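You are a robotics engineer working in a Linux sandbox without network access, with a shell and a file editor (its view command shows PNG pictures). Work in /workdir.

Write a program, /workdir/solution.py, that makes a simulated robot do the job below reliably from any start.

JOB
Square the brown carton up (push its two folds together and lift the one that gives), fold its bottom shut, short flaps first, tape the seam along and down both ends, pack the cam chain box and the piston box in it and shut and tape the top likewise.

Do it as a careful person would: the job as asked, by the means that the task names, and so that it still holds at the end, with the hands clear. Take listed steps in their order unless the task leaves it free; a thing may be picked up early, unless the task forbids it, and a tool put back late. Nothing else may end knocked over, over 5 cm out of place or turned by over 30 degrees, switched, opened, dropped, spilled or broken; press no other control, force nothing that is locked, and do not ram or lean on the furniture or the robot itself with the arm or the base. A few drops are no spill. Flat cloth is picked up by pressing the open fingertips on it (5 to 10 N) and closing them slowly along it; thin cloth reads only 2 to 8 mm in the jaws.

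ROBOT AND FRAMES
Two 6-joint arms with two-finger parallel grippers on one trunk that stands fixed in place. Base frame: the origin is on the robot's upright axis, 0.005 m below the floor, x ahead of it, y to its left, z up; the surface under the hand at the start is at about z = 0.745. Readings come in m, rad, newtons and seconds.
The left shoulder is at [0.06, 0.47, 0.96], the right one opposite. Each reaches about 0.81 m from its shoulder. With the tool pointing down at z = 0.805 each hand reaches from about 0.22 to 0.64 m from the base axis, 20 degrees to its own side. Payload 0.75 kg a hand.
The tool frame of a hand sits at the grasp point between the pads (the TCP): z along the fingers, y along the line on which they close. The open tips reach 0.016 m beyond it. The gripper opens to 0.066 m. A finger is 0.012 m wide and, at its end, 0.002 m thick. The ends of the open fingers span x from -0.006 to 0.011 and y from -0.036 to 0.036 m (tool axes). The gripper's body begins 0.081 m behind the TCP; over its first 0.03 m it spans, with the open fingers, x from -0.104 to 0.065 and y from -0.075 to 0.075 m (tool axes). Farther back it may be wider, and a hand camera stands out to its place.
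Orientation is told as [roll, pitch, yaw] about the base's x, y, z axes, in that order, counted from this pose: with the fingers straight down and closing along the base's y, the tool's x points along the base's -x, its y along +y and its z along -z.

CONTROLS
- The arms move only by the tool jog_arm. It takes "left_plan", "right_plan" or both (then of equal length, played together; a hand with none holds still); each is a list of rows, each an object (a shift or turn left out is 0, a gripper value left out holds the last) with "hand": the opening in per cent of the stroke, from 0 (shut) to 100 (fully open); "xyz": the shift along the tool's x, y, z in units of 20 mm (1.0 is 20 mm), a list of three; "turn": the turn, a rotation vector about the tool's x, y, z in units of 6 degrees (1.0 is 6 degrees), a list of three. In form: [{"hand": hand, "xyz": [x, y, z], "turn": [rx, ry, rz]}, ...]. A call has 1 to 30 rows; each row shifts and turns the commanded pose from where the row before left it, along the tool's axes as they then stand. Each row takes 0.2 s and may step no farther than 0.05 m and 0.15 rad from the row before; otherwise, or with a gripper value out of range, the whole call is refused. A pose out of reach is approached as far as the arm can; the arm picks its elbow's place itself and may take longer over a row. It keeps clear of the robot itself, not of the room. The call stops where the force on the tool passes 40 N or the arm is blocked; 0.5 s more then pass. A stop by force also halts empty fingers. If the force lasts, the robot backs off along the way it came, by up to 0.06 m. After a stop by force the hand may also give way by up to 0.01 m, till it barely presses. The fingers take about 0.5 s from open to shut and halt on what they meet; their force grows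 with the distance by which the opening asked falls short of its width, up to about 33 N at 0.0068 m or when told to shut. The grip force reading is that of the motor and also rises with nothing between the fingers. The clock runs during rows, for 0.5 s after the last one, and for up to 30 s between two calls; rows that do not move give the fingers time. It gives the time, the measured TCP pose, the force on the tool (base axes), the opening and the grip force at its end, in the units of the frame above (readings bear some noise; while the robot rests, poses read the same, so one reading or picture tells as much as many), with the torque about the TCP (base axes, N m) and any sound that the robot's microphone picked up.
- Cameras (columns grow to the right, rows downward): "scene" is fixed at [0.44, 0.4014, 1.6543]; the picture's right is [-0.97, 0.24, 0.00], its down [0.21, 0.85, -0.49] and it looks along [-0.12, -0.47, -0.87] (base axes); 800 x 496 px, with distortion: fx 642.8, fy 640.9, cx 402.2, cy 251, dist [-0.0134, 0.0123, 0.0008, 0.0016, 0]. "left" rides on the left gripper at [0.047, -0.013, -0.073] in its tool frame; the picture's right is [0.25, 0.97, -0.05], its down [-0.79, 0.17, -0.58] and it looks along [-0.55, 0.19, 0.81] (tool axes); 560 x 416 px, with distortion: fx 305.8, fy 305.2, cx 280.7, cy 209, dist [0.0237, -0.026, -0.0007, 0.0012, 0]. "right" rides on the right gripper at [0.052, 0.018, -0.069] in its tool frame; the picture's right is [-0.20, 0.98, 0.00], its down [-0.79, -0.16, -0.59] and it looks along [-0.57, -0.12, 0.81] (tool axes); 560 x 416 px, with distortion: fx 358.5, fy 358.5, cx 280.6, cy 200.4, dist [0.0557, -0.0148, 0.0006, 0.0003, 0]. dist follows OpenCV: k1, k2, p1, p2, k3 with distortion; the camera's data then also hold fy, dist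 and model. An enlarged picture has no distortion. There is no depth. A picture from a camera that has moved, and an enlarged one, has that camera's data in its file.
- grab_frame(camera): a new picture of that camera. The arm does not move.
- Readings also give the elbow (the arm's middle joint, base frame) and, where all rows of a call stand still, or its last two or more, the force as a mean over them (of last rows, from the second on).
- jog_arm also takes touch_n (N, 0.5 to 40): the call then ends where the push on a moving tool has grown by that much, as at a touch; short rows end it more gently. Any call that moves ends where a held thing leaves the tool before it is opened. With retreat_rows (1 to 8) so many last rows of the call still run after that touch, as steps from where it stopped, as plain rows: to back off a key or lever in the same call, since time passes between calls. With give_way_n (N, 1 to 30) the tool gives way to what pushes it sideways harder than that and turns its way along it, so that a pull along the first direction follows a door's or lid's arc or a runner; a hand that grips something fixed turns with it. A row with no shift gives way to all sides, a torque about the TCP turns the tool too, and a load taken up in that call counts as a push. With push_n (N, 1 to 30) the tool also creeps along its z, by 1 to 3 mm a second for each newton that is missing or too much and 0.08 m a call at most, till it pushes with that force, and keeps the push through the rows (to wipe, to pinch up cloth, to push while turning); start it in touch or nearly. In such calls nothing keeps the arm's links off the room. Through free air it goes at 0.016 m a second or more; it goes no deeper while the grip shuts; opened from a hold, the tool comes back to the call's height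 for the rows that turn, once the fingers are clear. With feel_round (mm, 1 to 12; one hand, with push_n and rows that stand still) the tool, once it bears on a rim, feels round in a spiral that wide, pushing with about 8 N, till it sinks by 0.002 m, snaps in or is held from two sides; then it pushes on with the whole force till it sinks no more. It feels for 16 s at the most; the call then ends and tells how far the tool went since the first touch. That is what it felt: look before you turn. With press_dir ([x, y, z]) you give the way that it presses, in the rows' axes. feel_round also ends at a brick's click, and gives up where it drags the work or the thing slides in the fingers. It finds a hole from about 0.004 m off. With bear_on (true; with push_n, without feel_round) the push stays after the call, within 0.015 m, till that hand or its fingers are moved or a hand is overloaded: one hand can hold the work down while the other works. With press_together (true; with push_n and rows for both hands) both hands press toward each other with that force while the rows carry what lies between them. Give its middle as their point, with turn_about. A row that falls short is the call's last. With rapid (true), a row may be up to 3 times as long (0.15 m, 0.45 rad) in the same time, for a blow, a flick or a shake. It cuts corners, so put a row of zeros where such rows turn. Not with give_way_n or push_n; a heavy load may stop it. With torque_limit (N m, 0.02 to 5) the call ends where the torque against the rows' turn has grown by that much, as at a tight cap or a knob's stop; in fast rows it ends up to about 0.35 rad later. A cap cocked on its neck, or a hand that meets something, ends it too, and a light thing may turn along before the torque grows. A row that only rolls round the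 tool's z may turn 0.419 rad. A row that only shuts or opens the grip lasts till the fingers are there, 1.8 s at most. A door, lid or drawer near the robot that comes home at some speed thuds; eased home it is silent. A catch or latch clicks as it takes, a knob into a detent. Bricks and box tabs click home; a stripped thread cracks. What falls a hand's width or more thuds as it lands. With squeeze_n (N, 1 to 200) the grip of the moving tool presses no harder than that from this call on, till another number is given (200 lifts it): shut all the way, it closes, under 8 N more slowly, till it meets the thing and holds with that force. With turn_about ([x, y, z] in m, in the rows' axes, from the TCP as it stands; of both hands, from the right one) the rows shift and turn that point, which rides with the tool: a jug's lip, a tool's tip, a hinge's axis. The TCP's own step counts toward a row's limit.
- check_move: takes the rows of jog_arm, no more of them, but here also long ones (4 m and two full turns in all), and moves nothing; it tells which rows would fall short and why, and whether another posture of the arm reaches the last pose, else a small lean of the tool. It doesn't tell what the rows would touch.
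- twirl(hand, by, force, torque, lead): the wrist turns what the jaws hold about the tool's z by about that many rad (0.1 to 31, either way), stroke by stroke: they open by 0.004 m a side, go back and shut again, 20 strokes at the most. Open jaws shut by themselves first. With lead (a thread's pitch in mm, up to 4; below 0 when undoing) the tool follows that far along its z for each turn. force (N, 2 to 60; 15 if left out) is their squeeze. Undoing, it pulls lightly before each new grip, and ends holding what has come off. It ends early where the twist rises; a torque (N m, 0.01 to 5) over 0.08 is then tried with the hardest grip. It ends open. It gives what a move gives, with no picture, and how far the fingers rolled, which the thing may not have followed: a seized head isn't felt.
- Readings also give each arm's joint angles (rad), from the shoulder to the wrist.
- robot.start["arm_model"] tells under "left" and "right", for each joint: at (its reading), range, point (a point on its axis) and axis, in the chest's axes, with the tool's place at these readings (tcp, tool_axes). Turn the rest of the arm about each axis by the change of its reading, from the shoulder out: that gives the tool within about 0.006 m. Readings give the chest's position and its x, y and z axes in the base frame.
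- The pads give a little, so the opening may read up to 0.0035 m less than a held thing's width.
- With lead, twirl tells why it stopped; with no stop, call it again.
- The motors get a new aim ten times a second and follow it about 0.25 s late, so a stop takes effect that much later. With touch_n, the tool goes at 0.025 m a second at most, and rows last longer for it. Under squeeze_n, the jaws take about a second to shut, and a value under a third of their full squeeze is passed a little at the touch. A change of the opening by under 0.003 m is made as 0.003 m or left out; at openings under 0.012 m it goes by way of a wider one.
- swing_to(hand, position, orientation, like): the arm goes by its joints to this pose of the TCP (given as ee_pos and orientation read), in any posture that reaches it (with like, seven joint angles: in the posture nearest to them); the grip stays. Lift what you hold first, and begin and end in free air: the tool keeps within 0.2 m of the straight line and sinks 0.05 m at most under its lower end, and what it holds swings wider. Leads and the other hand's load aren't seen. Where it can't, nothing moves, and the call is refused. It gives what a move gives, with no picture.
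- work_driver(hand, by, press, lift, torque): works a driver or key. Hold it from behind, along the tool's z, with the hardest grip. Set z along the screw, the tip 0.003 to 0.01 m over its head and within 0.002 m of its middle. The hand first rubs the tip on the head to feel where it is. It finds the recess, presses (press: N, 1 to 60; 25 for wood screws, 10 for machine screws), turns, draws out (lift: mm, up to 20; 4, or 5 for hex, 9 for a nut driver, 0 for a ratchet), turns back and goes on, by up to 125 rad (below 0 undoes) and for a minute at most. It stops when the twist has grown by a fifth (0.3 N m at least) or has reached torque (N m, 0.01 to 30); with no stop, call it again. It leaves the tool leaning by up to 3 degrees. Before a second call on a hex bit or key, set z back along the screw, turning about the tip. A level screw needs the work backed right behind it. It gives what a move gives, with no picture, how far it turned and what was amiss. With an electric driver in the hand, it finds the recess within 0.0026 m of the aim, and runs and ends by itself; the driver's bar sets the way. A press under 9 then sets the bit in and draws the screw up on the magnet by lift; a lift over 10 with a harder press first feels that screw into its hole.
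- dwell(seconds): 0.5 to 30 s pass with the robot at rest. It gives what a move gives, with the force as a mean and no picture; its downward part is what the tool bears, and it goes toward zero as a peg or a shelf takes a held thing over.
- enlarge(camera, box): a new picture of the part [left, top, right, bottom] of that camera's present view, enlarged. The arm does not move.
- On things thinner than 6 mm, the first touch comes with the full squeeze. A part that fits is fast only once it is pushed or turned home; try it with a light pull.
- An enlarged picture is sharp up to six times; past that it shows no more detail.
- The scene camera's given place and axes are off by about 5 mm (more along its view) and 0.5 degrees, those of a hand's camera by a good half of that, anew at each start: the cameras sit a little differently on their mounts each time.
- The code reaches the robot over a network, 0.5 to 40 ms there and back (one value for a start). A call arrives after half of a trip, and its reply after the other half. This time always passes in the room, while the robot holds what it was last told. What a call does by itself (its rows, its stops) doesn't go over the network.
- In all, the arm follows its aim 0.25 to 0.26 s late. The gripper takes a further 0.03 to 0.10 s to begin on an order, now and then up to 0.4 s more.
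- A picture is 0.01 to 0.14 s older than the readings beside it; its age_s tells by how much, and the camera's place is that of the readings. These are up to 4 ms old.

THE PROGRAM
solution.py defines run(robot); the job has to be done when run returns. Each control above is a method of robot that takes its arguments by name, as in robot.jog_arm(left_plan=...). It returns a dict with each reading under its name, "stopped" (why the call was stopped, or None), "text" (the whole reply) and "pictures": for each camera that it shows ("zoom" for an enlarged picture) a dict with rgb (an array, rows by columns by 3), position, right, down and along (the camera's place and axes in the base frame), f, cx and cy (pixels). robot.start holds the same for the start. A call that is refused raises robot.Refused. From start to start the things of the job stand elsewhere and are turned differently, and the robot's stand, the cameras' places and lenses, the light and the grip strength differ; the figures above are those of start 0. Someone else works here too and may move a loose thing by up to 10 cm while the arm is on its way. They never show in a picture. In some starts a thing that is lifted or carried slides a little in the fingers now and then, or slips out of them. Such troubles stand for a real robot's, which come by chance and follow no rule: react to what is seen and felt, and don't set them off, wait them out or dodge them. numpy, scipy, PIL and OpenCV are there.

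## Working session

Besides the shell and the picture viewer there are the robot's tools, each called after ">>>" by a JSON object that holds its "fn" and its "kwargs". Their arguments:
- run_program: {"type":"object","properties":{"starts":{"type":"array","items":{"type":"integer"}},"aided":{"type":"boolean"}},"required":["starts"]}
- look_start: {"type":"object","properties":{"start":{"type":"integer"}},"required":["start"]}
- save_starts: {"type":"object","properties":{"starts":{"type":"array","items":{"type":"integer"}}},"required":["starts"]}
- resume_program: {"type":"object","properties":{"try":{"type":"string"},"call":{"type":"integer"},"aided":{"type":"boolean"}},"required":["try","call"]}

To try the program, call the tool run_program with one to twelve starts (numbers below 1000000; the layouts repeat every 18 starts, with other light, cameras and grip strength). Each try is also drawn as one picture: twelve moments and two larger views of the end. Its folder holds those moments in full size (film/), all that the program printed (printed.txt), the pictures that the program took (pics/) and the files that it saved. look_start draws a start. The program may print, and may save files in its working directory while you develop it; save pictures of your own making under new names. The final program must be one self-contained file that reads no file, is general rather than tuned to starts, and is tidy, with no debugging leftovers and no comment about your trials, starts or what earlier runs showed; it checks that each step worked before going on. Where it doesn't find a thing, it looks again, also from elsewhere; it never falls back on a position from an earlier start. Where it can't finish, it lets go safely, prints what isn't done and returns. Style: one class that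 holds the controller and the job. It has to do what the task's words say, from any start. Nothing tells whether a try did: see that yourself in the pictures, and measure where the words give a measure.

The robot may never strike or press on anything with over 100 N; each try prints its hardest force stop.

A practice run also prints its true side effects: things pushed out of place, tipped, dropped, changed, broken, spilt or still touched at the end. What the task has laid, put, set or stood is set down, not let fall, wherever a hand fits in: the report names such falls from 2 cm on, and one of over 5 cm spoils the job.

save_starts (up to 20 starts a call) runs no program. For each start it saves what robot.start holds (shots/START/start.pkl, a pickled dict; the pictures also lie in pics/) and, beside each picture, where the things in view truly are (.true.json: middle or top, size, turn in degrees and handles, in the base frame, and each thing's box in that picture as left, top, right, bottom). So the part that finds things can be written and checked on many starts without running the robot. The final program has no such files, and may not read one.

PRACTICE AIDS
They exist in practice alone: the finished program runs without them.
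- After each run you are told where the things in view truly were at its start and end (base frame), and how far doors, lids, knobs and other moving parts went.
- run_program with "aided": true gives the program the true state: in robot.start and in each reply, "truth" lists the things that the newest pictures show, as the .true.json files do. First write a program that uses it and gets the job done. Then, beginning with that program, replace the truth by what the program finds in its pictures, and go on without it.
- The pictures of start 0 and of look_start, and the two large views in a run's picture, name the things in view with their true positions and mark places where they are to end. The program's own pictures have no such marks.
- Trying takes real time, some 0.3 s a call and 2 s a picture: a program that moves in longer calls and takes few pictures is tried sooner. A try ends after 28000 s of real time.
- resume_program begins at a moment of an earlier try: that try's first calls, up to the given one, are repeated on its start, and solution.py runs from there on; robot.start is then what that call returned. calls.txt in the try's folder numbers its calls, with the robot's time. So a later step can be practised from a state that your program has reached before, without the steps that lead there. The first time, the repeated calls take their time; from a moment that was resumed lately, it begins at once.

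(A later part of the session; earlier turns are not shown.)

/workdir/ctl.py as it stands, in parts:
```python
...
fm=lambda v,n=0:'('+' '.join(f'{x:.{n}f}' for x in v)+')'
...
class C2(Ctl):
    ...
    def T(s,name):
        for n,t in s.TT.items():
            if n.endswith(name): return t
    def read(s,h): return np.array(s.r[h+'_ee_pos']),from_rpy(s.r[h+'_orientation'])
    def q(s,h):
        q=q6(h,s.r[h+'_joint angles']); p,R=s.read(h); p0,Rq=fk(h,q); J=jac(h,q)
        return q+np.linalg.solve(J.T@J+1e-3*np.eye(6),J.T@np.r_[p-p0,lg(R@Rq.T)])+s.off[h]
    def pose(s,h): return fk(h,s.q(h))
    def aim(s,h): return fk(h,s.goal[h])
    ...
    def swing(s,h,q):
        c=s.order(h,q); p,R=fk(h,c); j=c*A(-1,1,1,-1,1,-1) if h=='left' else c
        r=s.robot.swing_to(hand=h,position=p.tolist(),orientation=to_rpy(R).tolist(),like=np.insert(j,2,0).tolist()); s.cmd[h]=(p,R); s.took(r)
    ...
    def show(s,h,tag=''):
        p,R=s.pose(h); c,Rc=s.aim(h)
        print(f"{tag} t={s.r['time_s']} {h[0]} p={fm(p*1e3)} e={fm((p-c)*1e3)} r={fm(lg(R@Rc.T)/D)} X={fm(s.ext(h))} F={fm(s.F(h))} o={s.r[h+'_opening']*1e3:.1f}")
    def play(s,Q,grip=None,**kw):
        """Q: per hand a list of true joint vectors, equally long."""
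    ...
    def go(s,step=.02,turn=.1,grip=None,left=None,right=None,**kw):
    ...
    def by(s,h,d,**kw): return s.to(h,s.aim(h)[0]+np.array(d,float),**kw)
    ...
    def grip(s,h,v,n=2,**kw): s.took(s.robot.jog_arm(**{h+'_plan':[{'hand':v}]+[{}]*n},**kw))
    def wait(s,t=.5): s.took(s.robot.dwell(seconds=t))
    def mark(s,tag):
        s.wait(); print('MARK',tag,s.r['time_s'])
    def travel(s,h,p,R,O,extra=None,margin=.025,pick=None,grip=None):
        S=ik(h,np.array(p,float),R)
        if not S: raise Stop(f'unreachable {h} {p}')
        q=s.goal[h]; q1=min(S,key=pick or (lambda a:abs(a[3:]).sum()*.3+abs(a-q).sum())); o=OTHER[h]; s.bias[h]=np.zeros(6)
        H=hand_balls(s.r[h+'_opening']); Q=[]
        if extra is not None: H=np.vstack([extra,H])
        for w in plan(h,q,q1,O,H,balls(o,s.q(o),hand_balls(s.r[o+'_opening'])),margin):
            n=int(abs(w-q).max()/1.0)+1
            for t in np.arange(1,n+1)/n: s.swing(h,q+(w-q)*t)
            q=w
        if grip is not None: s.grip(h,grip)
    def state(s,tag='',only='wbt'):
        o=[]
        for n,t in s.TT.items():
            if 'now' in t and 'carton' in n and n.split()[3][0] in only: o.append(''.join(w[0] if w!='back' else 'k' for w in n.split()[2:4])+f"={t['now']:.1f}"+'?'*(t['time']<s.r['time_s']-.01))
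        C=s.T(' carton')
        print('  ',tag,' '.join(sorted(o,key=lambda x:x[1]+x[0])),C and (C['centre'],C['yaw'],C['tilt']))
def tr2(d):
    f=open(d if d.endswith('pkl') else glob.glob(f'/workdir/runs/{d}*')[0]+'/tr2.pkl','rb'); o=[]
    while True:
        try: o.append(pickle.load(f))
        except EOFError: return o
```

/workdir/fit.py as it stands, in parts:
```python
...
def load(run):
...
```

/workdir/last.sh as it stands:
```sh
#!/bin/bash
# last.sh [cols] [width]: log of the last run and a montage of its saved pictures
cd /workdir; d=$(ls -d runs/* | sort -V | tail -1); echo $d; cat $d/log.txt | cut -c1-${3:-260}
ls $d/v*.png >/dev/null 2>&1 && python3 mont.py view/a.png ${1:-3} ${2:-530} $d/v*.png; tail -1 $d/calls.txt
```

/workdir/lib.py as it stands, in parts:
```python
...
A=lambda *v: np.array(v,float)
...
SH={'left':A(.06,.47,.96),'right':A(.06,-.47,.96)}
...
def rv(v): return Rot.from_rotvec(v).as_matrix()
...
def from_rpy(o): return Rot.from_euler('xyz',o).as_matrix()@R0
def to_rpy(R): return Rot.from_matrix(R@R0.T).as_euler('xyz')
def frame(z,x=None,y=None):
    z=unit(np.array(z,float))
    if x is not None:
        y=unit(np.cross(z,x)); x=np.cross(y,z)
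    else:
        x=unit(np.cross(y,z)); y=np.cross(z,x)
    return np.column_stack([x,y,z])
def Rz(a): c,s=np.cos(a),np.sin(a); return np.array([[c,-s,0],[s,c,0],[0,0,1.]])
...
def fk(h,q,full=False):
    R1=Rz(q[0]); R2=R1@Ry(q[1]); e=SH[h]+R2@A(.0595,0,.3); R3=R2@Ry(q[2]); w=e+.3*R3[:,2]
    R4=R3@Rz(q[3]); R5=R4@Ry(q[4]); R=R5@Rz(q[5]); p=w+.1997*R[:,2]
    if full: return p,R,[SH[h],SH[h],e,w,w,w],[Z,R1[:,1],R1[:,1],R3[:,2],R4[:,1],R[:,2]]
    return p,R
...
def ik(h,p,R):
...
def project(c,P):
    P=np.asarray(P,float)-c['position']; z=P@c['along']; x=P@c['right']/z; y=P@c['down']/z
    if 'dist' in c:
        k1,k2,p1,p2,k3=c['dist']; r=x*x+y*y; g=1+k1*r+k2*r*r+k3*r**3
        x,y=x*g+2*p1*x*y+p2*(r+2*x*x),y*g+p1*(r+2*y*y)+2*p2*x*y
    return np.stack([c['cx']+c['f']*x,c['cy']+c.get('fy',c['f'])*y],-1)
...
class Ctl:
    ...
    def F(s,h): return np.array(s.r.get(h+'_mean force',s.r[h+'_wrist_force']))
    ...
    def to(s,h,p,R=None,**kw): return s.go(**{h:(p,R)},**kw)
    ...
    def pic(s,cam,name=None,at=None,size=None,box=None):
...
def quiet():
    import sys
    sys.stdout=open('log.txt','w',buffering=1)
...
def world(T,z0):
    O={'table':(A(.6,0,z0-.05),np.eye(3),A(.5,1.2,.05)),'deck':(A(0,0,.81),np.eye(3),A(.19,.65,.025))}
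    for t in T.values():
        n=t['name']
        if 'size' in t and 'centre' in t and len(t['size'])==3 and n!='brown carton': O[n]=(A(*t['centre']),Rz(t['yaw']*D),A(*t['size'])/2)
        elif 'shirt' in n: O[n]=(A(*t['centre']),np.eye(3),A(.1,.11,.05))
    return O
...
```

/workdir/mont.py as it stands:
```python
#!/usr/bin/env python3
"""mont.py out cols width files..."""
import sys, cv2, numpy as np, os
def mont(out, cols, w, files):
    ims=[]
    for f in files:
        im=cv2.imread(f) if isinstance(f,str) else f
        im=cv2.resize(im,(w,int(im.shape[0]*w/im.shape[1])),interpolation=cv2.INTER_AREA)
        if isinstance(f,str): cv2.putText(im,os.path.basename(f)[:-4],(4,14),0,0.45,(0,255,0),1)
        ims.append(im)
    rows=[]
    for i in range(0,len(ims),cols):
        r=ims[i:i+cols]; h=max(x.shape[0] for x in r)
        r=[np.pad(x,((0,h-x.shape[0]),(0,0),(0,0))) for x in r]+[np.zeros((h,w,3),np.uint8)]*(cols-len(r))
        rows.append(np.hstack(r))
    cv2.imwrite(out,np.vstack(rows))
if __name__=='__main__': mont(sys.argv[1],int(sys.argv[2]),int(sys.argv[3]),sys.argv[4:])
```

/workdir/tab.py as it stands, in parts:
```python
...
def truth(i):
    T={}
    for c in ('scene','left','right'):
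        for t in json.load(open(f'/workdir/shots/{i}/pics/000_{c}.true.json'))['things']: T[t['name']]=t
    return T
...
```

View /workdir/view/a.png

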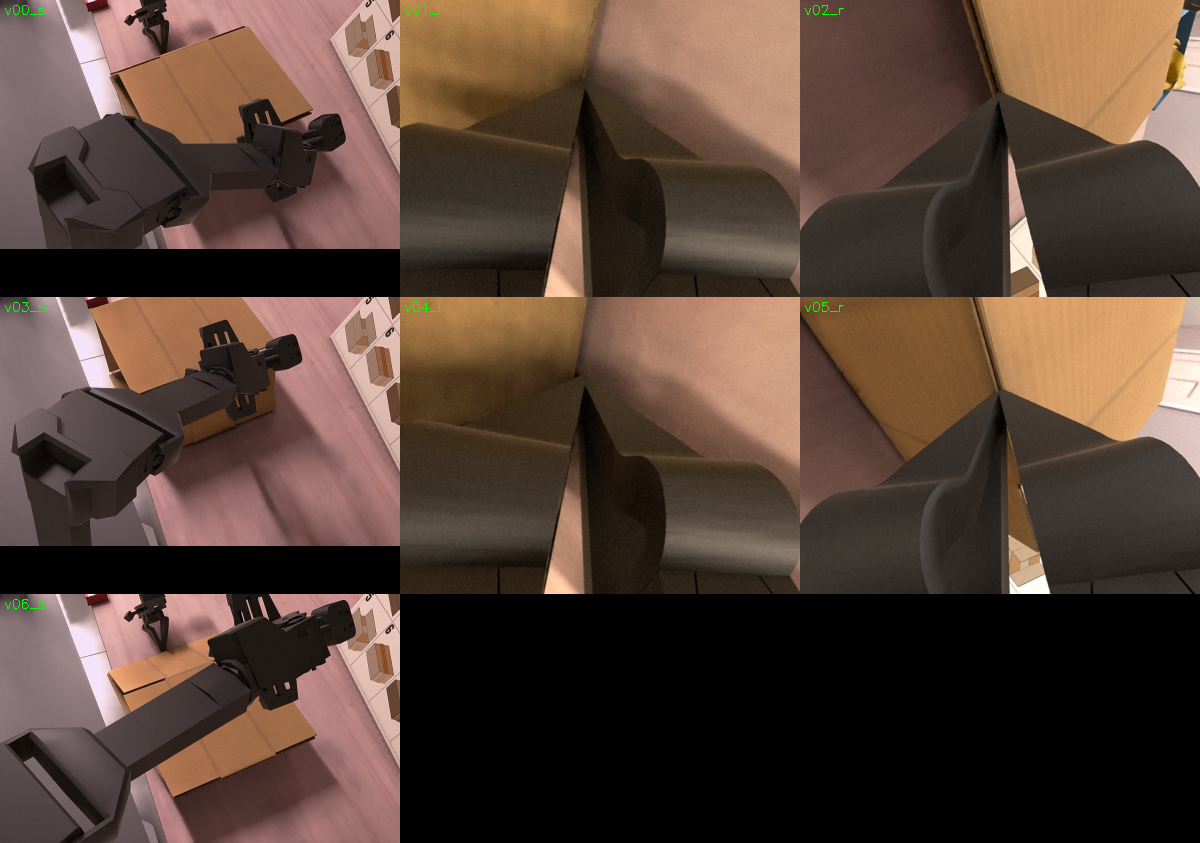

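```bash
cd /workdir; grep " 94.5 s" runs/021_start14/calls.txt; cat > solution.py <<'EOF'
import sys; sys.path.insert(0,'/workdir')
from ctl import *
TIP=A(.003,0,.016)
def run(robot):
    quiet()
    c=C2(robot); z0=c.T('box')['foot_top_z'][0]
    def tips(tag):
        for h in ('right',):
            p,Rr=c.pose(h); print(tag,h[0],fm((p+Rr@TIP-o)@np.c_[u,v,Z]*1e3,0),'F',fm(c.F(h)@np.c_[u,v,Z],1),end=' ')
        c.state('','w')
    C=c.T(' carton'); u=Rz(C['yaw']*D)@X; v=np.cross(Z,u); o=A(*C['centre']); o[2]=z0
    R=c.aim('right')[1]
    def B(th,d):
        b=.24*u+(.17-d)*(u*np.cos(th*D)+Z*np.sin(th*D))
        return (o-.12*u+b+.005*Z-R@TIP,None)
    c.go(right=B(92,.006),step=.004); tips(92)
    c.by('left',-.09*u+.07*Z); c.by('left',-.1*u+.1*Z); tips('left gone')
    c.mark('alone')
    for th in (85,75,65,55,45,55,65,75,85,95,105,115,125,135,145,135,125,115,105,95):
        c.go(right=B(th,.005),step=.008); c.wait(.5); tips(th)
    c.mark('square')
    c.by('right',.03*Z,step=.01); tips('free')
    for i in range(2): c.wait(3); c.state()
    c.mark('e')
EOF
```

```text
82 94.5 s dwell
```

>>> {"fn": "resume_program", "kwargs": {"try": "021_start14", "call": 82, "aided": true}}

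```text
start 14: the program ran to its end; ended at 158 s after 49 calls; force stops 0; side effects: none; picture: runs/022_start14/film.png
truly, at the start (base frame, m): brown carton middle [0.39, -0.14, 0.749], turned -87.0 degrees; cam chain box middle [0.37, 0.198, 0.761], turned -102.0 degrees; brown carton inside top [0.346, -0.142, 0.836], turned -87.0 degrees; piston box middle [0.479, 0.224, 0.773], turned -32.0 degrees; brown carton left wall middle [0.389, -0.105, 0.756], turned to 2.0 degrees (shut 90.0, open 0.0); brown carton left bottom flap middle [0.299, -0.109, 0.756], turned to 0.0 degrees (shut 90.0, open 0.0); brown carton front bottom flap middle [0.297, -0.145, 0.749], turned to 0.0 degrees (shut 90.0, open 0.0); brown carton left top flap middle [0.479, -0.101, 0.756], turned to 0.0 degrees (shut 90.0, open 0.0); brown carton front top flap middle [0.484, -0.136, 0.749], turned to 0.0 degrees (shut 90.0, open 0.0); brown carton back wall middle [0.398, -0.31, 0.759], turned to 178.0 degrees (shut 90.0, open 0.0); brown carton back bottom flap middle [0.305, -0.314, 0.759], turned to 0.0 degrees (shut 90.0, open 0.0); brown carton back top flap middle [0.492, -0.306, 0.759], turned to 0.0 degrees (shut 90.0, open 0.0); brown carton right wall middle [0.4, -0.345, 0.752], turned to 2.0 degrees (shut 90.0, open 0.0); brown carton right bottom flap middle [0.31, -0.349, 0.752], turned to -0.0 degrees (shut 90.0, open 0.0); brown carton right top flap middle [0.49, -0.341, 0.752], turned to -0.0 degrees (shut 90.0, open 0.0); red tape gun middle [0.438, -0.503, 0.776], turned -14.0 degrees
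truly, at the end (base frame, m): brown carton middle [0.37, 0.017, 0.749], turned -88.0 degrees; cam chain box middle [0.267, 0.4, 0.761], turned -90.0 degrees; brown carton inside top [0.325, 0.015, 0.836], turned -88.0 degrees; piston box middle [0.396, 0.398, 0.773], turned -90.0 degrees; brown carton back wall middle [0.375, -0.123, 0.849], turned to 145.6 degrees (shut 90.0, open 0.0); brown carton back bottom flap middle [0.282, -0.127, 0.849], turned to 0.0 degrees (shut 90.0, open 0.0); brown carton back top flap middle [0.469, -0.119, 0.849], turned to 0.0 degrees (shut 90.0, open 0.0); brown carton right wall middle [0.377, -0.174, 0.798], turned to 34.4 degrees (shut 90.0, open 0.0); brown carton right bottom flap middle [0.288, -0.177, 0.797], turned to 0.0 degrees (shut 90.0, open 0.0); brown carton right top flap middle [0.467, -0.17, 0.797], turned to -0.0 degrees (shut 90.0, open 0.0); brown carton left wall middle [0.367, 0.068, 0.801], turned to 34.4 degrees (shut 90.0, open 0.0); brown carton left bottom flap middle [0.278, 0.064, 0.801], turned to 0.0 degrees (shut 90.0, open 0.0); brown carton left top flap middle [0.457, 0.072, 0.801], turned to 0.0 degrees (shut 90.0, open 0.0); brown carton front bottom flap middle [0.276, 0.013, 0.749], turned to 0.2 degrees (shut 90.0, open 0.0); brown carton front top flap middle [0.463, 0.021, 0.749], turned to 0.2 degrees (shut 90.0, open 0.0); blue towel tub middle [0.64, 0.424, 0.775], turned -94.0 degrees
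truly, parts that move: brown carton left wall turns from 90 (shut) to 0 (open) degrees: 2 at the start, 2 to 96 on the way, 34.4 at the end; brown carton left bottom flap turns from 90 (shut) to 0 (open) degrees: 0 at the start, 0 to 0 on the way, 0 at the end; brown carton front bottom flap turns from 90 (shut) to 0 (open) degrees: 0 at the start, 0 to 0.2 on the way, 0.2 at the end; brown carton left top flap turns from 90 (shut) to 0 (open) degrees: 0 at the start, 0 to 0 on the way, 0 at the end; brown carton front top flap turns from 90 (shut) to 0 (open) degrees: 0 at the start, 0 to 0.2 on the way, 0.2 at the end; brown carton back wall turns from 90 (shut) to 0 (open) degrees: 178 at the start, 84 to 178 on the way, 145.6 at the end; brown carton back bottom flap turns from 90 (shut) to 0 (open) degrees: 0 at the start, 0 to 0 on the way, 0 at the end; brown carton back top flap turns from 90 (shut) to 0 (open) degrees: 0 at the start, 0 to 0 on the way, 0 at the end
```

```bash
cd /workdir; ./last.sh 3 400
```

```text
runs/022_start14
state from /workdir/runs/021_start14/tr2.pkl
92 r (110 -1 175) F (4.8 -13.4 5.7)     kw=85.6 lw=94.4 rw=94.4 ([0.366, 0.001, 0.749], -87.0, 0)
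left gone r (110 -1 175) F (5.4 -12.9 5.2)     kw=85.7 lw=94.3 rw=94.3 ([0.367, 0.001, 0.749], -87.0, 0)
MARK alone 100.5
85 r (133 1 176) F (-5.8 10.0 1.8)     kw=93.6 lw=86.4 rw=86.4 ([0.37, 0.002, 0.749], -88.0, 0)
75 r (162 1 172) F (-4.1 9.4 3.4)     kw=103.1 lw=76.9 rw=76.9 ([0.37, 0.002, 0.749], -88.0, 0)
65 r (189 -1 158) F (-4.2 7.9 -0.6)     kw=144.2 lw=35.8 rw=35.8 ([0.37, 0.018, 0.749], -88.0, 0)
55 r (215 -1 139) F (-2.1 1.6 5.0)     kw=144.2 lw=35.8 rw=35.8 ([0.37, 0.018, 0.749], -88.0, 0)
45 r (235 -1 121) F (-1.6 2.1 5.3)     kw=144.2 lw=35.8 rw=35.8 ([0.37, 0.018, 0.749], -88.0, 0)
55 r (215 0 140) F (1.1 0.2 -8.9)     kw=144.2 lw=35.8 rw=35.8 ([0.37, 0.018, 0.749], -88.0, 0)
65 r (190 -0 154) F (1.3 0.3 -8.7)     kw=144.2 lw=35.8 rw=35.8 ([0.37, 0.018, 0.749], -88.0, 0)
75 r (163 0 163) F (6.4 -11.3 1.4)     kw=144.2 lw=35.8 rw=35.8 ([0.37, 0.018, 0.749], -88.0, 0)
85 r (133 1 169) F (7.3 -11.2 1.0)     kw=144.2 lw=35.8 rw=35.8 ([0.37, 0.018, 0.749], -88.0, 0)
95 r (104 0 170) F (6.9 -10.0 2.1)     kw=144.2 lw=35.8 rw=35.8 ([0.37, 0.018, 0.749], -88.0, 0)
105 r (76 1 164) F (8.8 -11.0 1.7)     kw=144.2 lw=35.8 rw=35.8 ([0.37, 0.018, 0.749], -88.0, 0)
115 r (48 -0 156) F (9.8 -10.6 2.3)     kw=144.2 lw=35.8 rw=35.8 ([0.37, 0.018, 0.749], -88.0, 0)
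125 r (23 -0 142) F (10.2 -10.6 2.4)     kw=144.2 lw=35.8 rw=35.8 ([0.37, 0.018, 0.749], -88.0, 0)
135 r (1 -1 123) F (10.6 -10.0 3.4)     kw=144.2 lw=35.8 rw=35.8 ([0.37, 0.018, 0.749], -88.0, 0)
145 r (-18 -0 102) F (10.1 -8.7 4.4)     kw=144.2 lw=35.8 rw=35.8 ([0.37, 0.018, 0.749], -88.0, 0)
135 r (3 -1 118) F (-12.2 12.1 -6.9)     kw=145.6 lw=34.4 rw=34.4 ([0.37, 0.017, 0.749], -88.0, 0)
125 r (25 -1 137) F (-11.7 12.0 -6.4)     kw=145.6 lw=34.4 rw=34.4 ([0.37, 0.017, 0.749], -88.0, 0)
115 r (50 -1 152) F (-10.7 12.5 -6.3)     kw=145.6 lw=34.4 rw=34.4 ([0.37, 0.017, 0.749], -88.0, 0)
105 r (77 -1 162) F (-10.6 12.5 -5.2)     kw=145.6 lw=34.4 rw=34.4 ([0.37, 0.017, 0.749], -88.0, 0)
95 r (105 -2 168) F (-8.4 11.2 -4.6)     kw=145.6 lw=34.4 rw=34.4 ([0.37, 0.017, 0.749], -88.0, 0)
MARK square 148.4
free r (106 -0 198) F (0.2 0.7 -9.7)     kw=145.6 lw=34.4 rw=34.4 ([0.37, 0.017, 0.749], -88.0, 0)
    fb=0.2 kb=0.0 lb=0.0 rb=0.0? ft=0.2 kt=0.0 lt=0.0 rt=-0.0 kw=145.6 lw=34.4 rw=34.4 ([0.37, 0.017, 0.749], -88.0, 0)
    fb=0.2 kb=0.0 lb=0.0 rb=0.0? ft=0.2 kt=0.0 lt=0.0 rt=-0.0 kw=145.6 lw=34.4 rw=34.4 ([0.37, 0.017, 0.749], -88.0, 0)
MARK e 157.6
131 157.6 s dwell
```

```bash
cd /workdir; grep " 100.5 s" runs/022_start14/calls.txt; python3 - <<'EOF'
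s=open('solution.py').read()
a=s.index("    c.go(right=B(92"); b=s.index("    c.mark('square')")
s=s[:a]+"""    for th in (95,105,115,125,135,145,155,165,145,135,125,115,105,95):
        c.go(right=B(th,.009),step=.008); c.wait(.5); tips(th)
        if c.T('left wall')['now']<80: break
"""+s[b:]
open('solution.py','w').write(s)
EOF
```

```text
86 100.5 s dwell
```

>>> {"fn": "resume_program", "kwargs": {"try": "022_start14", "call": 86, "aided": true}}

```text
start 14: the program ran to its end; ended at 143 s after 33 calls; force stops 1, the hardest at 40 N; side effects: none; picture: runs/023_start14/film.png
truly, at the start (base frame, m): brown carton middle [0.39, -0.14, 0.749], turned -87.0 degrees; cam chain box middle [0.37, 0.198, 0.761], turned -102.0 degrees; brown carton inside top [0.346, -0.142, 0.836], turned -87.0 degrees; piston box middle [0.479, 0.224, 0.773], turned -32.0 degrees; brown carton left wall middle [0.389, -0.105, 0.756], turned to 2.0 degrees (shut 90.0, open 0.0); brown carton left bottom flap middle [0.299, -0.109, 0.756], turned to 0.0 degrees (shut 90.0, open 0.0); brown carton front bottom flap middle [0.297, -0.145, 0.749], turned to 0.0 degrees (shut 90.0, open 0.0); brown carton left top flap middle [0.479, -0.101, 0.756], turned to 0.0 degrees (shut 90.0, open 0.0); brown carton front top flap middle [0.484, -0.136, 0.749], turned to 0.0 degrees (shut 90.0, open 0.0); brown carton back wall middle [0.398, -0.31, 0.759], turned to 178.0 degrees (shut 90.0, open 0.0); brown carton back bottom flap middle [0.305, -0.314, 0.759], turned to 0.0 degrees (shut 90.0, open 0.0); brown carton back top flap middle [0.492, -0.306, 0.759], turned to 0.0 degrees (shut 90.0, open 0.0); brown carton right wall middle [0.4, -0.345,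 0.752], turned to 2.0 degrees (shut 90.0, open 0.0); brown carton right bottom flap middle [0.31, -0.349, 0.752], turned to -0.0 degrees (shut 90.0, open 0.0); brown carton right top flap middle [0.49, -0.341, 0.752], turned to -0.0 degrees (shut 90.0, open 0.0); red tape gun middle [0.438, -0.503, 0.776], turned -14.0 degrees
truly, at the end (base frame, m): brown carton middle [0.382, 0.059, 0.749], turned -85.0 degrees; cam chain box middle [0.267, 0.4, 0.761], turned -90.0 degrees; piston box middle [0.396, 0.398, 0.773], turned -90.0 degrees; brown carton left wall middle [0.372, 0.185, 0.836], turned to 93.0 degrees (shut 90.0, open 0.0); brown carton right wall middle [0.392, -0.057, 0.836], turned to 93.0 degrees (shut 90.0, open 0.0); brown carton right bottom flap middle [0.303, -0.065, 0.836], turned to 0.0 degrees (shut 90.0, open 0.0); brown carton left bottom flap middle [0.282, 0.178, 0.836], turned to 0.0 degrees (shut 90.0, open 0.0); brown carton back wall middle [0.382, 0.069, 0.922], turned to 87.0 degrees (shut 90.0, open 0.0); brown carton right top flap middle [0.482, -0.05, 0.836], turned to 0.0 degrees (shut 90.0, open 0.0); brown carton back bottom flap middle [0.288, 0.061, 0.922], turned to 0.0 degrees (shut 90.0, open 0.0); brown carton back top flap middle [0.475, 0.076, 0.922], turned to 0.0 degrees (shut 90.0, open 0.0); brown carton front bottom flap middle [0.289, 0.051, 0.749], turned to 0.2 degrees (shut 90.0, open 0.0); blue towel tub middle [0.64, 0.424, 0.775], turned -94.0 degrees; yellow towel middle [0.662, 0.424, 0.778], its own corners [[0.629, 0.42, 0.752], [0.57, 0.352, 0.765], [0.588, 0.388, 0.792], [0.749, 0.529, 0.768]], 21% lying open; carton leaflet middle [0.775, -0.204, 0.88], turned -101.0 degrees
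truly, parts that move: brown carton left wall turns from 90 (shut) to 0 (open) degrees: 2 at the start, 2 to 135 on the way, 93 at the end; brown carton left bottom flap turns from 90 (shut) to 0 (open) degrees: 0 at the start, 0 to 0 on the way, 0 at the end; brown carton front bottom flap turns from 90 (shut) to 0 (open) degrees: 0 at the start, 0 to 0.2 on the way, 0.2 at the end; brown carton left top flap turns from 90 (shut) to 0 (open) degrees: 0 at the start, 0 to 0 on the way, 0 at the end; brown carton front top flap turns from 90 (shut) to 0 (open) degrees: 0 at the start, 0 to 0 on the way, 0 at the end; brown carton back wall turns from 90 (shut) to 0 (open) degrees: 178 at the start, 45 to 178 on the way, 87 at the end; brown carton back bottom flap turns from 90 (shut) to 0 (open) degrees: 0 at the start, 0 to 0 on the way, 0 at the end; brown carton back top flap turns from 90 (shut) to 0 (open) degrees: 0 at the start, 0 to 0 on the way, 0 at the end
```

```bash
cd /workdir; ./last.sh 3 400
```

```text
runs/023_start14
state from /workdir/runs/022_start14/tr2.pkl
95 r (100 -2 175) F (6.2 -12.3 7.2)     kw=82.6 lw=97.4 rw=97.4 ([0.367, 0.001, 0.749], -87.0, 0)
105 r (72 -2 169) F (4.9 -8.8 7.2)     kw=73.1 lw=106.9 rw=106.9 ([0.367, 0.001, 0.749], -87.0, 0)
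115 r (47 -1 159) F (8.0 -10.3 8.4)     kw=64.0 lw=116.0 rw=116.0 ([0.367, 0.001, 0.749], -87.0, 0)
125 r (22 -0 145) F (7.8 -11.8 6.1)     kw=54.1 lw=125.9 rw=125.9 ([0.367, 0.001, 0.749], -87.0, 0)
135 r (3 2 128) F (12.4 -10.7 8.2)     kw=45.0 lw=135.0 rw=135.0 ([0.367, 0.001, 0.749], -87.0, 0)
145 r (-17 11 129) F (13.8 -8.2 19.9)     kw=45.0 lw=135.0 rw=135.0 ([0.367, 0.001, 0.749], -87.0, 0)
155 r (-35 16 130) F (20.3 -12.8 34.0)     kw=45.0 lw=135.0 rw=135.0 ([0.367, 0.001, 0.749], -87.0, 0)
165 r (-47 22 125) F (13.5 -9.6 13.0)     kw=45.0 lw=135.0 rw=135.0 ([0.367, 0.001, 0.749], -87.0, 0)
145 r (-14 14 152) F (-12.1 12.4 -6.5)     kw=60.1 lw=119.9 rw=119.9 ([0.367, 0.001, 0.749], -87.0, 0)
135 r (5 12 173) F (-11.4 12.4 -5.5)     kw=71.8 lw=108.2 rw=108.2 ([0.367, 0.001, 0.749], -87.0, 0)
125 r (29 11 188) F (-10.4 11.4 -5.4)     kw=87.0 lw=93.0 rw=93.0 ([0.367, 0.001, 0.749], -87.0, 0)
115 r (53 9 201) F (-10.9 12.9 -4.0)     kw=87.0 lw=93.0 rw=93.0 ([0.367, 0.001, 0.749], -87.0, 0)
105 r (80 7 208) F (-9.5 12.8 -3.7)     kw=87.0 lw=93.0 rw=93.0 ([0.367, 0.001, 0.749], -87.0, 0)
95 r (108 5 210) F (-9.1 13.5 -2.9)     kw=87.0 lw=93.0 rw=93.0 ([0.367, 0.001, 0.749], -87.0, 0)
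MARK square 134.1
free r (111 7 241) F (-0.9 1.2 -9.8)     kw=87.0 lw=93.0 rw=93.0 ([0.367, 0.001, 0.749], -87.0, 0)
    fb=0.2 kb=0.0 lb=0.0 rb=0.0 ft=0.2? kt=0.0 lt=0.0? rt=0.0 kw=87.0 lw=93.0 rw=93.0 ([0.367, 0.001, 0.749], -87.0, 0)
    fb=0.2 kb=0.0 lb=0.0 rb=0.0 ft=0.2? kt=0.0 lt=0.0? rt=0.0 kw=87.0 lw=93.0 rw=93.0 ([0.367, 0.001, 0.749], -87.0, 0)
MARK e 143.3
119 143.3 s dwell
```

```bash
cd /workdir
cat > solution.py <<'EOF'
import sys; sys.path.insert(0,'/workdir')
from ctl import *
TIP=A(.003,0,.016)
def look(c,h,at,eye,O,up=Z):
    cam=c.pic(h); p,Rs=c.read(h); cp=Rs.T@(cam['position']-p); al=Rs.T@cam['along']
    R=frame(at-eye,x=up)@frame(rv(Y*.15)@al,x=X).T
    c.travel(h,eye-R@cp,R,O)
def run(robot):
    quiet()
    c=C2(robot); z0=c.T('box')['foot_top_z'][0]; O=lambda:world(c.TT,z0)
    G=c.T('gun'); Rg=Rz(G['yaw']*D); g=A(*G['centre']); h='right'
    p=g+Rg@A(-.052,-.0175,-.004); R=frame(-Z,x=-Rg[:,0])
    c.grip('left',100); look(c,'left',g,A(.36,-.15,.95),O())
    c.grip(h,100); c.travel(h,p+.1*Z,R,O()); c.pic(h,'r'); c.to(h,p); c.grip(h,0,5,squeeze_n=200); c.show(h); c.pic(h,'r'); c.pic('left','l')
    c.mark('gripped')
    c.by(h,.1*Z,step=.01); c.show(h); print(c.T('gun')); c.wait(3); print(c.T('gun'),c.r['right_ft_torque']); c.pic('left','l')
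    z=Rz(57*D)@X; d=np.cross(Z,z)
    for sgn in (1,-1): print(ik(h,A(.36,-.1,1.05),frame(z,x=sgn*Z)))
    print(c.q(h))
    c.mark('e')
EOF
```

```text
(no output)
```

>>> {"fn": "resume_program", "kwargs": {"try": "016_start14", "call": 52, "aided": true}}

```text
start 14: the program crashed; ended at 68 s after 2 calls; force stops 0; side effects: none; picture: runs/024_start14/film.png
truly, at the start (base frame, m): brown carton middle [0.39, -0.14, 0.749], turned -87.0 degrees; cam chain box middle [0.37, 0.198, 0.761], turned -102.0 degrees; brown carton inside top [0.346, -0.142, 0.836], turned -87.0 degrees; piston box middle [0.479, 0.224, 0.773], turned -32.0 degrees; brown carton left wall middle [0.389, -0.105, 0.756], turned to 2.0 degrees (shut 90.0, open 0.0); brown carton left bottom flap middle [0.299, -0.109, 0.756], turned to 0.0 degrees (shut 90.0, open 0.0); brown carton front bottom flap middle [0.297, -0.145, 0.749], turned to 0.0 degrees (shut 90.0, open 0.0); brown carton left top flap middle [0.479, -0.101, 0.756], turned to 0.0 degrees (shut 90.0, open 0.0); brown carton front top flap middle [0.484, -0.136, 0.749], turned to 0.0 degrees (shut 90.0, open 0.0); brown carton back wall middle [0.398, -0.31, 0.759], turned to 178.0 degrees (shut 90.0, open 0.0); brown carton back bottom flap middle [0.305, -0.314, 0.759], turned to 0.0 degrees (shut 90.0, open 0.0); brown carton back top flap middle [0.492, -0.306, 0.759], turned to 0.0 degrees (shut 90.0, open 0.0); brown carton right wall middle [0.4, -0.345, 0.752], turned to 2.0 degrees (shut 90.0, open 0.0); brown carton right bottom flap middle [0.31, -0.349, 0.752], turned to -0.0 degrees (shut 90.0, open 0.0); brown carton right top flap middle [0.49, -0.341, 0.752], turned to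 -0.0 degrees (shut 90.0, open 0.0); red tape gun middle [0.438, -0.503, 0.776], turned -14.0 degrees
truly, at the end (base frame, m): brown carton middle [0.365, 0.009, 0.749], turned -88.0 degrees; cam chain box middle [0.267, 0.4, 0.761], turned -90.0 degrees; piston box middle [0.396, 0.398, 0.773], turned -90.0 degrees; brown carton back wall middle [0.372, -0.161, 0.759], turned to 178.0 degrees (shut 90.0, open 0.0); brown carton right wall middle [0.374, -0.196, 0.752], turned to 2.0 degrees (shut 90.0, open 0.0); brown carton left wall middle [0.364, 0.044, 0.756], turned to 2.0 degrees (shut 90.0, open 0.0); brown carton back bottom flap middle [0.279, -0.164, 0.759], turned to 0.0 degrees (shut 90.0, open 0.0); brown carton right bottom flap middle [0.284, -0.199, 0.752], turned to 0.0 degrees (shut 90.0, open 0.0); brown carton back top flap middle [0.466, -0.157, 0.759], turned to 0.0 degrees (shut 90.0, open 0.0); brown carton right top flap middle [0.464, -0.192, 0.752], turned to -0.0 degrees (shut 90.0, open 0.0); brown carton left bottom flap middle [0.274, 0.04, 0.756], turned to 0.0 degrees (shut 90.0, open 0.0); brown carton left top flap middle [0.454, 0.048, 0.756], turned to 0.0 degrees (shut 90.0, open 0.0); brown carton front top flap middle [0.459, 0.013, 0.749], turned to 0.0 degrees (shut 90.0, open 0.0); red tape gun middle [0.438, -0.503, 0.776], turned -14.0 degrees; carton leaflet middle [0.775, -0.204, 0.88], turned -101.0 degrees; blue towel tub middle [0.64, 0.424, 0.775], turned -94.0 degrees
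truly, parts that move: brown carton left wall turns from 90 (shut) to 0 (open) degrees: 2 at the start, 2 to 2 on the way, 2 at the end; brown carton left bottom flap turns from 90 (shut) to 0 (open) degrees: 0 at the start, 0 to 0 on the way, 0 at the end; brown carton front bottom flap turns from 90 (shut) to 0 (open) degrees: 0 at the start, 0 to 0 on the way, 0 at the end; brown carton left top flap turns from 90 (shut) to 0 (open) degrees: 0 at the start, 0 to 0 on the way, 0 at the end; brown carton front top flap turns from 90 (shut) to 0 (open) degrees: 0 at the start, 0 to 0 on the way, 0 at the end; brown carton back wall turns from 90 (shut) to 0 (open) degrees: 178 at the start, 178 to 178 on the way, 178 at the end; brown carton back bottom flap turns from 90 (shut) to 0 (open) degrees: 0 at the start, 0 to 0 on the way, 0 at the end; brown carton back top flap turns from 90 (shut) to 0 (open) degrees: 0 at the start, 0 to 0 on the way, 0 at the end
Traceback (most recent call last):
  File "solution.py", line 13, in run
    c.grip('left',100); look(c,'left',g,A(.36,-.15,.95),O())
                        ~~~~^^^^^^^^^^^^^^^^^^^^^^^^^^^^^^^^
  File "solution.py", line 7, in look
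    c.travel(h,eye-R@cp,R,O)
    ~~~~~~~~^^^^^^^^^^^^^^^^
  File "/workdir/ctl.py", line 111, in travel
    if not S: raise Stop(f'unreachable {h} {p}')
              ^^^^^^^^^^^^^^^^^^^^^^^^^^^^^^^^^^
ctl.Stop: unreachable left [ 0.3834 -0.222   0.9052]
```

```bash
cd /workdir; ./last.sh 2 560
```

```text
runs/024_start14
state from /workdir/runs/016_start14/tr2.pkl
54 67.6 s grab_frame
```

View /workdir/view/a.png

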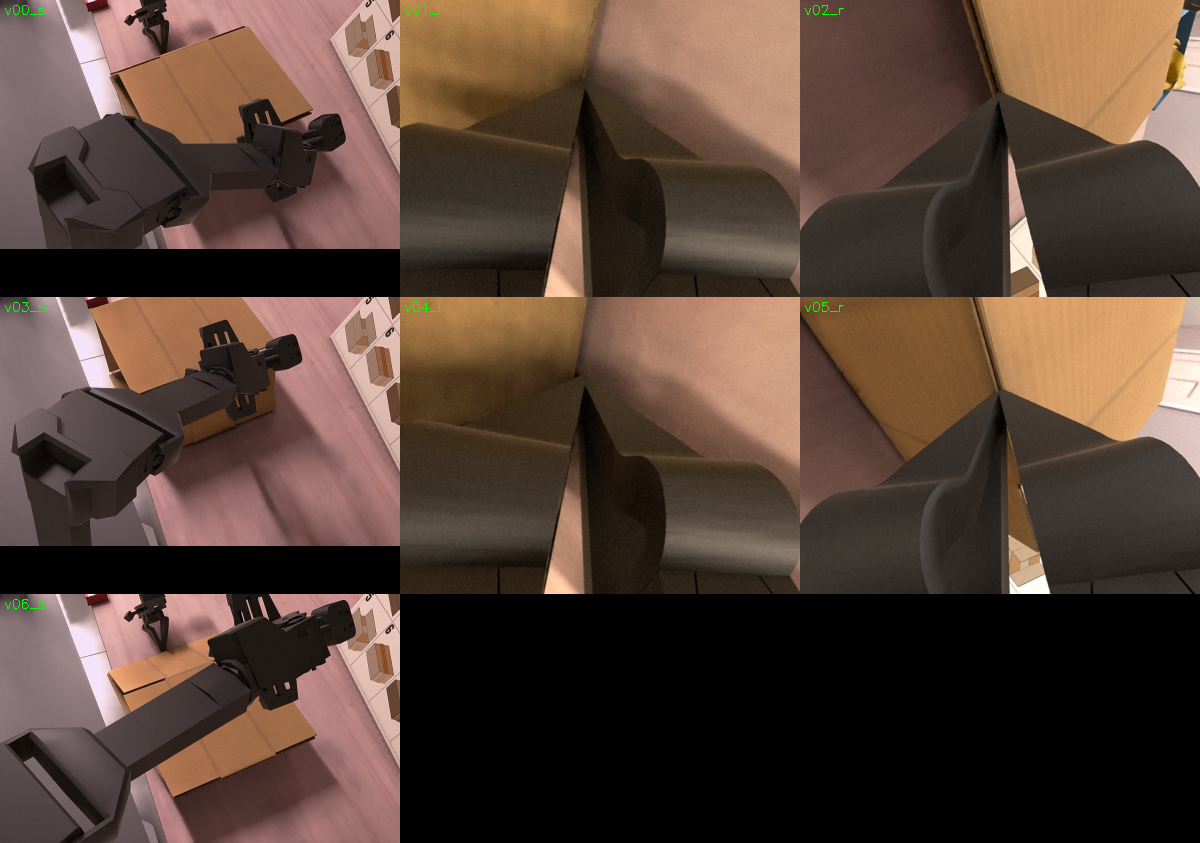

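```bash
cd /workdir; cat > dry.py <<'EOF'
"""python3 dry.py RUN CALL | START : kinematic dry run of solution.py (reach and path errors only)."""
import sys,os,runpy,gc,shutil,io,traceback
sys.path.insert(0,'/workdir')
import lib,ctl
from ctl import *
if len(sys.argv)>2:
    d=glob.glob(f'/workdir/runs/{sys.argv[1]}*')[0]; n=int(d.split('start')[-1])
    t=[float(l.split()[1]) for l in open(d+'/calls.txt') if l.split()[0]==sys.argv[2]][0]
    st=[x[1] for x in tr2(d+'/tr2.pkl') if abs(x[1]['time_s']-t)<.06][-1]
else: n=int(sys.argv[1]); st=None
S=pickle.load(open(f'/workdir/shots/{n}/start.pkl','rb'))
if st is None:
    from tab import truth
    st=dict(S,truth=list(truth(n).values()))
C=[]; init=ctl.C2.__init__
def ini(s,r): C.append(s); init(s,r)
ctl.C2.__init__=ini
class Robot:
    Refused=KeyError; start=dict(st,pictures=S['pictures']); t=st['time_s']
    def __getattr__(s,name):
        def f(**kw):
            r=dict(st); s.t+=1; r['time_s']=s.t; r['stopped']=None; r['text']=''; c=C[0]; r['pictures']=dict(S['pictures'])
            for h in SH:
                q=c.goal[h]-c.off[h]; p,R=fk(h,q); r[h+'_ee_pos']=p.tolist(); r[h+'_orientation']=to_rpy(R).tolist()
                r[h+'_joint angles']=np.insert(q*A(-1,1,1,-1,1,-1) if h=='left' else q,2,0).tolist()
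                M=R@from_rpy(S[h+'_orientation']).T; k=dict(S['pictures'][h]); k['position']=p+M@(A(*k['position'])-S[h+'_ee_pos'])
                for a in ('right','down','along'): k[a]=M@k[a]
                r['pictures'][h]=k
            r['pictures']['zoom']=r['pictures'].get(kw.get('camera'))
            return r
        return f
w=f'/tmp/dry_start{n}'; shutil.rmtree(w,ignore_errors=True); os.makedirs(w); os.chdir(w); out=sys.stdout
try: runpy.run_path('/workdir/solution.py')['run'](Robot()); print('dry ok',file=out)
except Exception: print(''.join(traceback.format_exc().splitlines(True)[3:]),file=out); os.system('tail -3 log.txt'); sys.exit(1)
EOF
cat >> ctl.py <<'EOF'
TIP=A(.003,0,.016)
def look(c,h,at,eye,O,up=Z,**kw):
    cam=c.pic(h); p,Rs=c.read(h); cp=Rs.T@(cam['position']-p); al=Rs.T@cam['along']
    R=frame(at-eye,x=up)@frame(rv(Y*.15)@al,x=X).T
    c.travel(h,eye-R@cp,R,O,**kw)
def zoom(c,h,name,at,size):
    k=c.pic(h)
    if h!='scene':
        (p,R),(p1,R1)=c.read(h),c.pose(h); at=p+R@R1.T@(at-p1)
    H,W=k['rgb'].shape[:2]; u=project(k,at); w=min(size*k['f']/((at-k['position'])@k['along'])/2,W/2-1); hh=min(w*.7,H/2-1); u=np.clip(u,[w,hh],[W-w,H-hh])
    return c.pic(h,name,box=[int(u[0]-w),int(u[1]-hh),int(u[0]+w),int(u[1]+hh)])
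EOF
sed -i 's#^ls \$d/v#rm -f view/a.png; ls $d/v#' last.sh
cat > solution.py <<'EOF'
import sys; sys.path.insert(0,'/workdir')
from ctl import *
def run(robot):
    quiet()
    c=C2(robot); z0=c.T('box')['foot_top_z'][0]; O=lambda:world(c.TT,z0)
    G=c.T('gun'); Rg=Rz(G['yaw']*D); g=A(*G['centre']); h='right'
    p=g+Rg@A(-.052,-.0175,-.004); R=frame(-Z,x=-Rg[:,0])
    c.grip('left',100); look(c,'left',g,A(.33,-.03,1.0),O())
    c.grip(h,100); c.travel(h,p+.1*Z,R,O()); c.pic(h,'r'); c.to(h,p); c.grip(h,0,5,squeeze_n=200); c.show(h); c.pic(h,'r'); zoom(c,'left','l',g,.4)
    c.mark('gripped')
    c.by(h,.1*Z,step=.01); c.show(h); print(c.T('gun')); c.wait(3); print(c.T('gun'),c.r['right_ft_torque']); zoom(c,'left','l',g+.1*Z,.4)
    z=Rz(57*D)@X; d=np.cross(Z,z)
    for sgn in (1,-1): print(ik(h,A(.36,-.1,1.05),frame(z,x=sgn*Z)))
    print(c.q(h))
    c.mark('e')
EOF
python3 dry.py 016 52
```

```text
state from /workdir/runs/016_start14/tr2.pkl
         ~~~~~~~~~~~~~~~~~~~~~~~~~~~~~~~~~~~~~~~~~~~~~^^^^^^^^^
  File "/workdir/solution.py", line 8, in run
    c.grip('left',100); look(c,'left',g,A(.33,-.03,1.0),O())
                        ~~~~^^^^^^^^^^^^^^^^^^^^^^^^^^^^^^^^
  File "/workdir/ctl.py", line 135, in look
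    c.travel(h,eye-R@cp,R,O,**kw)
    ~~~~~~~~^^^^^^^^^^^^^^^^^^^^^
  File "/workdir/ctl.py", line 111, in travel
    if not S: raise Stop(f'unreachable {h} {p}')
              ^^^^^^^^^^^^^^^^^^^^^^^^^^^^^^^^^^
ctl.Stop: unreachable left [ 0.3538 -0.1027  0.9565]
```

```bash
cd /workdir; sed -i 's/def look(c,h,at,eye,O,up=Z/def look(c,h,at,eye,O,up=-Z/' ctl.py; python3 dry.py 016 52
```

```text
dry ok
```

>>> {"fn": "resume_program", "kwargs": {"try": "016_start14", "call": 52, "aided": true}}

```text
start 14: the program crashed; ended at 69 s after 4 calls; force stops 0; side effects: none; picture: runs/025_start14/film.png
truly, at the start (base frame, m): brown carton middle [0.39, -0.14, 0.749], turned -87.0 degrees; cam chain box middle [0.37, 0.198, 0.761], turned -102.0 degrees; brown carton inside top [0.346, -0.142, 0.836], turned -87.0 degrees; piston box middle [0.479, 0.224, 0.773], turned -32.0 degrees; brown carton left wall middle [0.389, -0.105, 0.756], turned to 2.0 degrees (shut 90.0, open 0.0); brown carton left bottom flap middle [0.299, -0.109, 0.756], turned to 0.0 degrees (shut 90.0, open 0.0); brown carton front bottom flap middle [0.297, -0.145, 0.749], turned to 0.0 degrees (shut 90.0, open 0.0); brown carton left top flap middle [0.479, -0.101, 0.756], turned to 0.0 degrees (shut 90.0, open 0.0); brown carton front top flap middle [0.484, -0.136, 0.749], turned to 0.0 degrees (shut 90.0, open 0.0); brown carton back wall middle [0.398, -0.31, 0.759], turned to 178.0 degrees (shut 90.0, open 0.0); brown carton back bottom flap middle [0.305, -0.314, 0.759], turned to 0.0 degrees (shut 90.0, open 0.0); brown carton back top flap middle [0.492, -0.306, 0.759], turned to 0.0 degrees (shut 90.0, open 0.0); brown carton right wall middle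 [0.4, -0.345, 0.752], turned to 2.0 degrees (shut 90.0, open 0.0); brown carton right bottom flap middle [0.31, -0.349, 0.752], turned to -0.0 degrees (shut 90.0, open 0.0); brown carton right top flap middle [0.49, -0.341, 0.752], turned to -0.0 degrees (shut 90.0, open 0.0); red tape gun middle [0.438, -0.503, 0.776], turned -14.0 degrees
truly, at the end (base frame, m): brown carton middle [0.365, 0.009, 0.749], turned -88.0 degrees; cam chain box middle [0.267, 0.4, 0.761], turned -90.0 degrees; piston box middle [0.396, 0.398, 0.773], turned -90.0 degrees; brown carton back wall middle [0.372, -0.161, 0.759], turned to 178.0 degrees (shut 90.0, open 0.0); brown carton right wall middle [0.374, -0.196, 0.752], turned to 2.0 degrees (shut 90.0, open 0.0); brown carton back bottom flap middle [0.279, -0.164, 0.759], turned to 0.0 degrees (shut 90.0, open 0.0); brown carton right bottom flap middle [0.284, -0.199, 0.752], turned to 0.0 degrees (shut 90.0, open 0.0); brown carton back top flap middle [0.466, -0.157, 0.759], turned to 0.0 degrees (shut 90.0, open 0.0); brown carton right top flap middle [0.464, -0.192, 0.752], turned to -0.0 degrees (shut 90.0, open 0.0); brown carton left wall middle [0.364, 0.044, 0.756], turned to 2.0 degrees (shut 90.0, open 0.0); brown carton left bottom flap middle [0.274, 0.04, 0.756], turned to 0.0 degrees (shut 90.0, open 0.0); brown carton left top flap middle [0.454, 0.048, 0.756], turned to 0.0 degrees (shut 90.0, open 0.0); brown carton front top flap middle [0.459, 0.013, 0.749], turned to 0.0 degrees (shut 90.0, open 0.0); red tape gun middle [0.438, -0.503, 0.776], turned -14.0 degrees; carton leaflet middle [0.775, -0.204, 0.88], turned -101.0 degrees
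truly, parts that move: brown carton left wall turns from 90 (shut) to 0 (open) degrees: 2 at the start, 2 to 2 on the way, 2 at the end; brown carton left bottom flap turns from 90 (shut) to 0 (open) degrees: 0 at the start, 0 to 0 on the way, 0 at the end; brown carton front bottom flap turns from 90 (shut) to 0 (open) degrees: 0 at the start, 0 to 0 on the way, 0 at the end; brown carton left top flap turns from 90 (shut) to 0 (open) degrees: 0 at the start, 0 to 0 on the way, 0 at the end; brown carton front top flap turns from 90 (shut) to 0 (open) degrees: 0 at the start, 0 to 0 on the way, 0 at the end; brown carton back wall turns from 90 (shut) to 0 (open) degrees: 178 at the start, 178 to 178 on the way, 178 at the end; brown carton back bottom flap turns from 90 (shut) to 0 (open) degrees: 0 at the start, 0 to 0 on the way, 0 at the end; brown carton back top flap turns from 90 (shut) to 0 (open) degrees: 0 at the start, 0 to 0 on the way, 0 at the end
Traceback (most recent call last):
  File "solution.py", line 8, in run
    c.grip('left',100); look(c,'left',g,A(.33,-.03,1.0),O())
                        ~~~~^^^^^^^^^^^^^^^^^^^^^^^^^^^^^^^^
  File "/workdir/ctl.py", line 135, in look
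    c.travel(h,eye-R@cp,R,O,**kw)
    ~~~~~~~~^^^^^^^^^^^^^^^^^^^^^
  File "/workdir/ctl.py", line 117, in travel
    for t in np.arange(1,n+1)/n: s.swing(h,q+(w-q)*t)
                                 ~~~~~~~^^^^^^^^^^^^^
  File "/workdir/ctl.py", line 49, in swing
    r=s.robot.swing_to(hand=h,position=p.tolist(),orientation=to_rpy(R).tolist(),like=np.insert(j,2,0).tolist()); s.cmd[h]=(p,R); s.took(r)
Refused: it found no way there; nothing moved
```

```bash
cd /workdir; ./last.sh 2 560
```

```text
runs/025_start14
state from /workdir/runs/016_start14/tr2.pkl
55 68.8 s swing_to
```

View /workdir/view/a.png

```text
The path /workdir/view/a.png does not exist. Please provide a valid path.
```

```bash
cd /workdir; python3 - <<'EOF'
s=open('ctl.py').read()
old=s[s.index("            n=int(abs(w-q).max()/1.0)+1"):s.index("        if grip is not None: s.grip")]
new="""            n=int(abs(w-q).max()/1.0)+1
            for t in np.arange(1,n+1)/n:
                a=Q[-1] if Q else s.goal[h]; b=q+(w-q)*t
                if a[4]*b[4]<0 or min(abs(a[4]),abs(b[4]))<.2:
                    if Q: s.play({h:Q}); Q=[]
                    try: s.swing(h,b); continue
                    except s.robot.Refused: print('refused'); s.goal[h]=a
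                k=int(max(abs(b-a)[:3].sum()/.09,abs(b-a)[3:].sum()/.13))+1; Q+=[a+(b-a)*(i+1)/k for i in range(k)]
            q=w
        if Q: s.play({h:Q})
"""
s=s.replace(old,new); open('ctl.py','w').write(s)
s=open('solution.py').read()
s=s.replace("    c.grip('left',100); look(c,'left',g,A(.33,-.03,1.0),O())\n","").replace("c.pic(h,'r'); c.to(h,p);","c.grip('left',100); look(c,'left',g,A(.33,-.1,1.0),O()); c.pic(h,'r'); c.to(h,p);")
open('solution.py','w').write(s)
EOF
python3 dry.py 016 52
```

```text
state from /workdir/runs/016_start14/tr2.pkl
         ~~~~~~~~~~~~~~~~~~~~~~~~~~~~~~~~~~~~~~~~~~~~~^^^^^^^^^
  File "/workdir/solution.py", line 8, in run
    c.grip(h,100); c.travel(h,p+.1*Z,R,O()); c.grip('left',100); look(c,'left',g,A(.33,-.1,1.0),O()); c.pic(h,'r'); c.to(h,p); c.grip(h,0,5,squeeze_n=200); c.show(h); c.pic(h,'r'); zoom(c,'left','l',g,.4)
                                                                 ~~~~^^^^^^^^^^^^^^^^^^^^^^^^^^^^^^^
  File "/workdir/ctl.py", line 142, in look
    c.travel(h,eye-R@cp,R,O,**kw)
    ~~~~~~~~^^^^^^^^^^^^^^^^^^^^^
  File "/workdir/ctl.py", line 111, in travel
    if not S: raise Stop(f'unreachable {h} {p}')
              ^^^^^^^^^^^^^^^^^^^^^^^^^^^^^^^^^^
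ctl.Stop: unreachable left [ 0.3441 -0.1796  0.9653]
```

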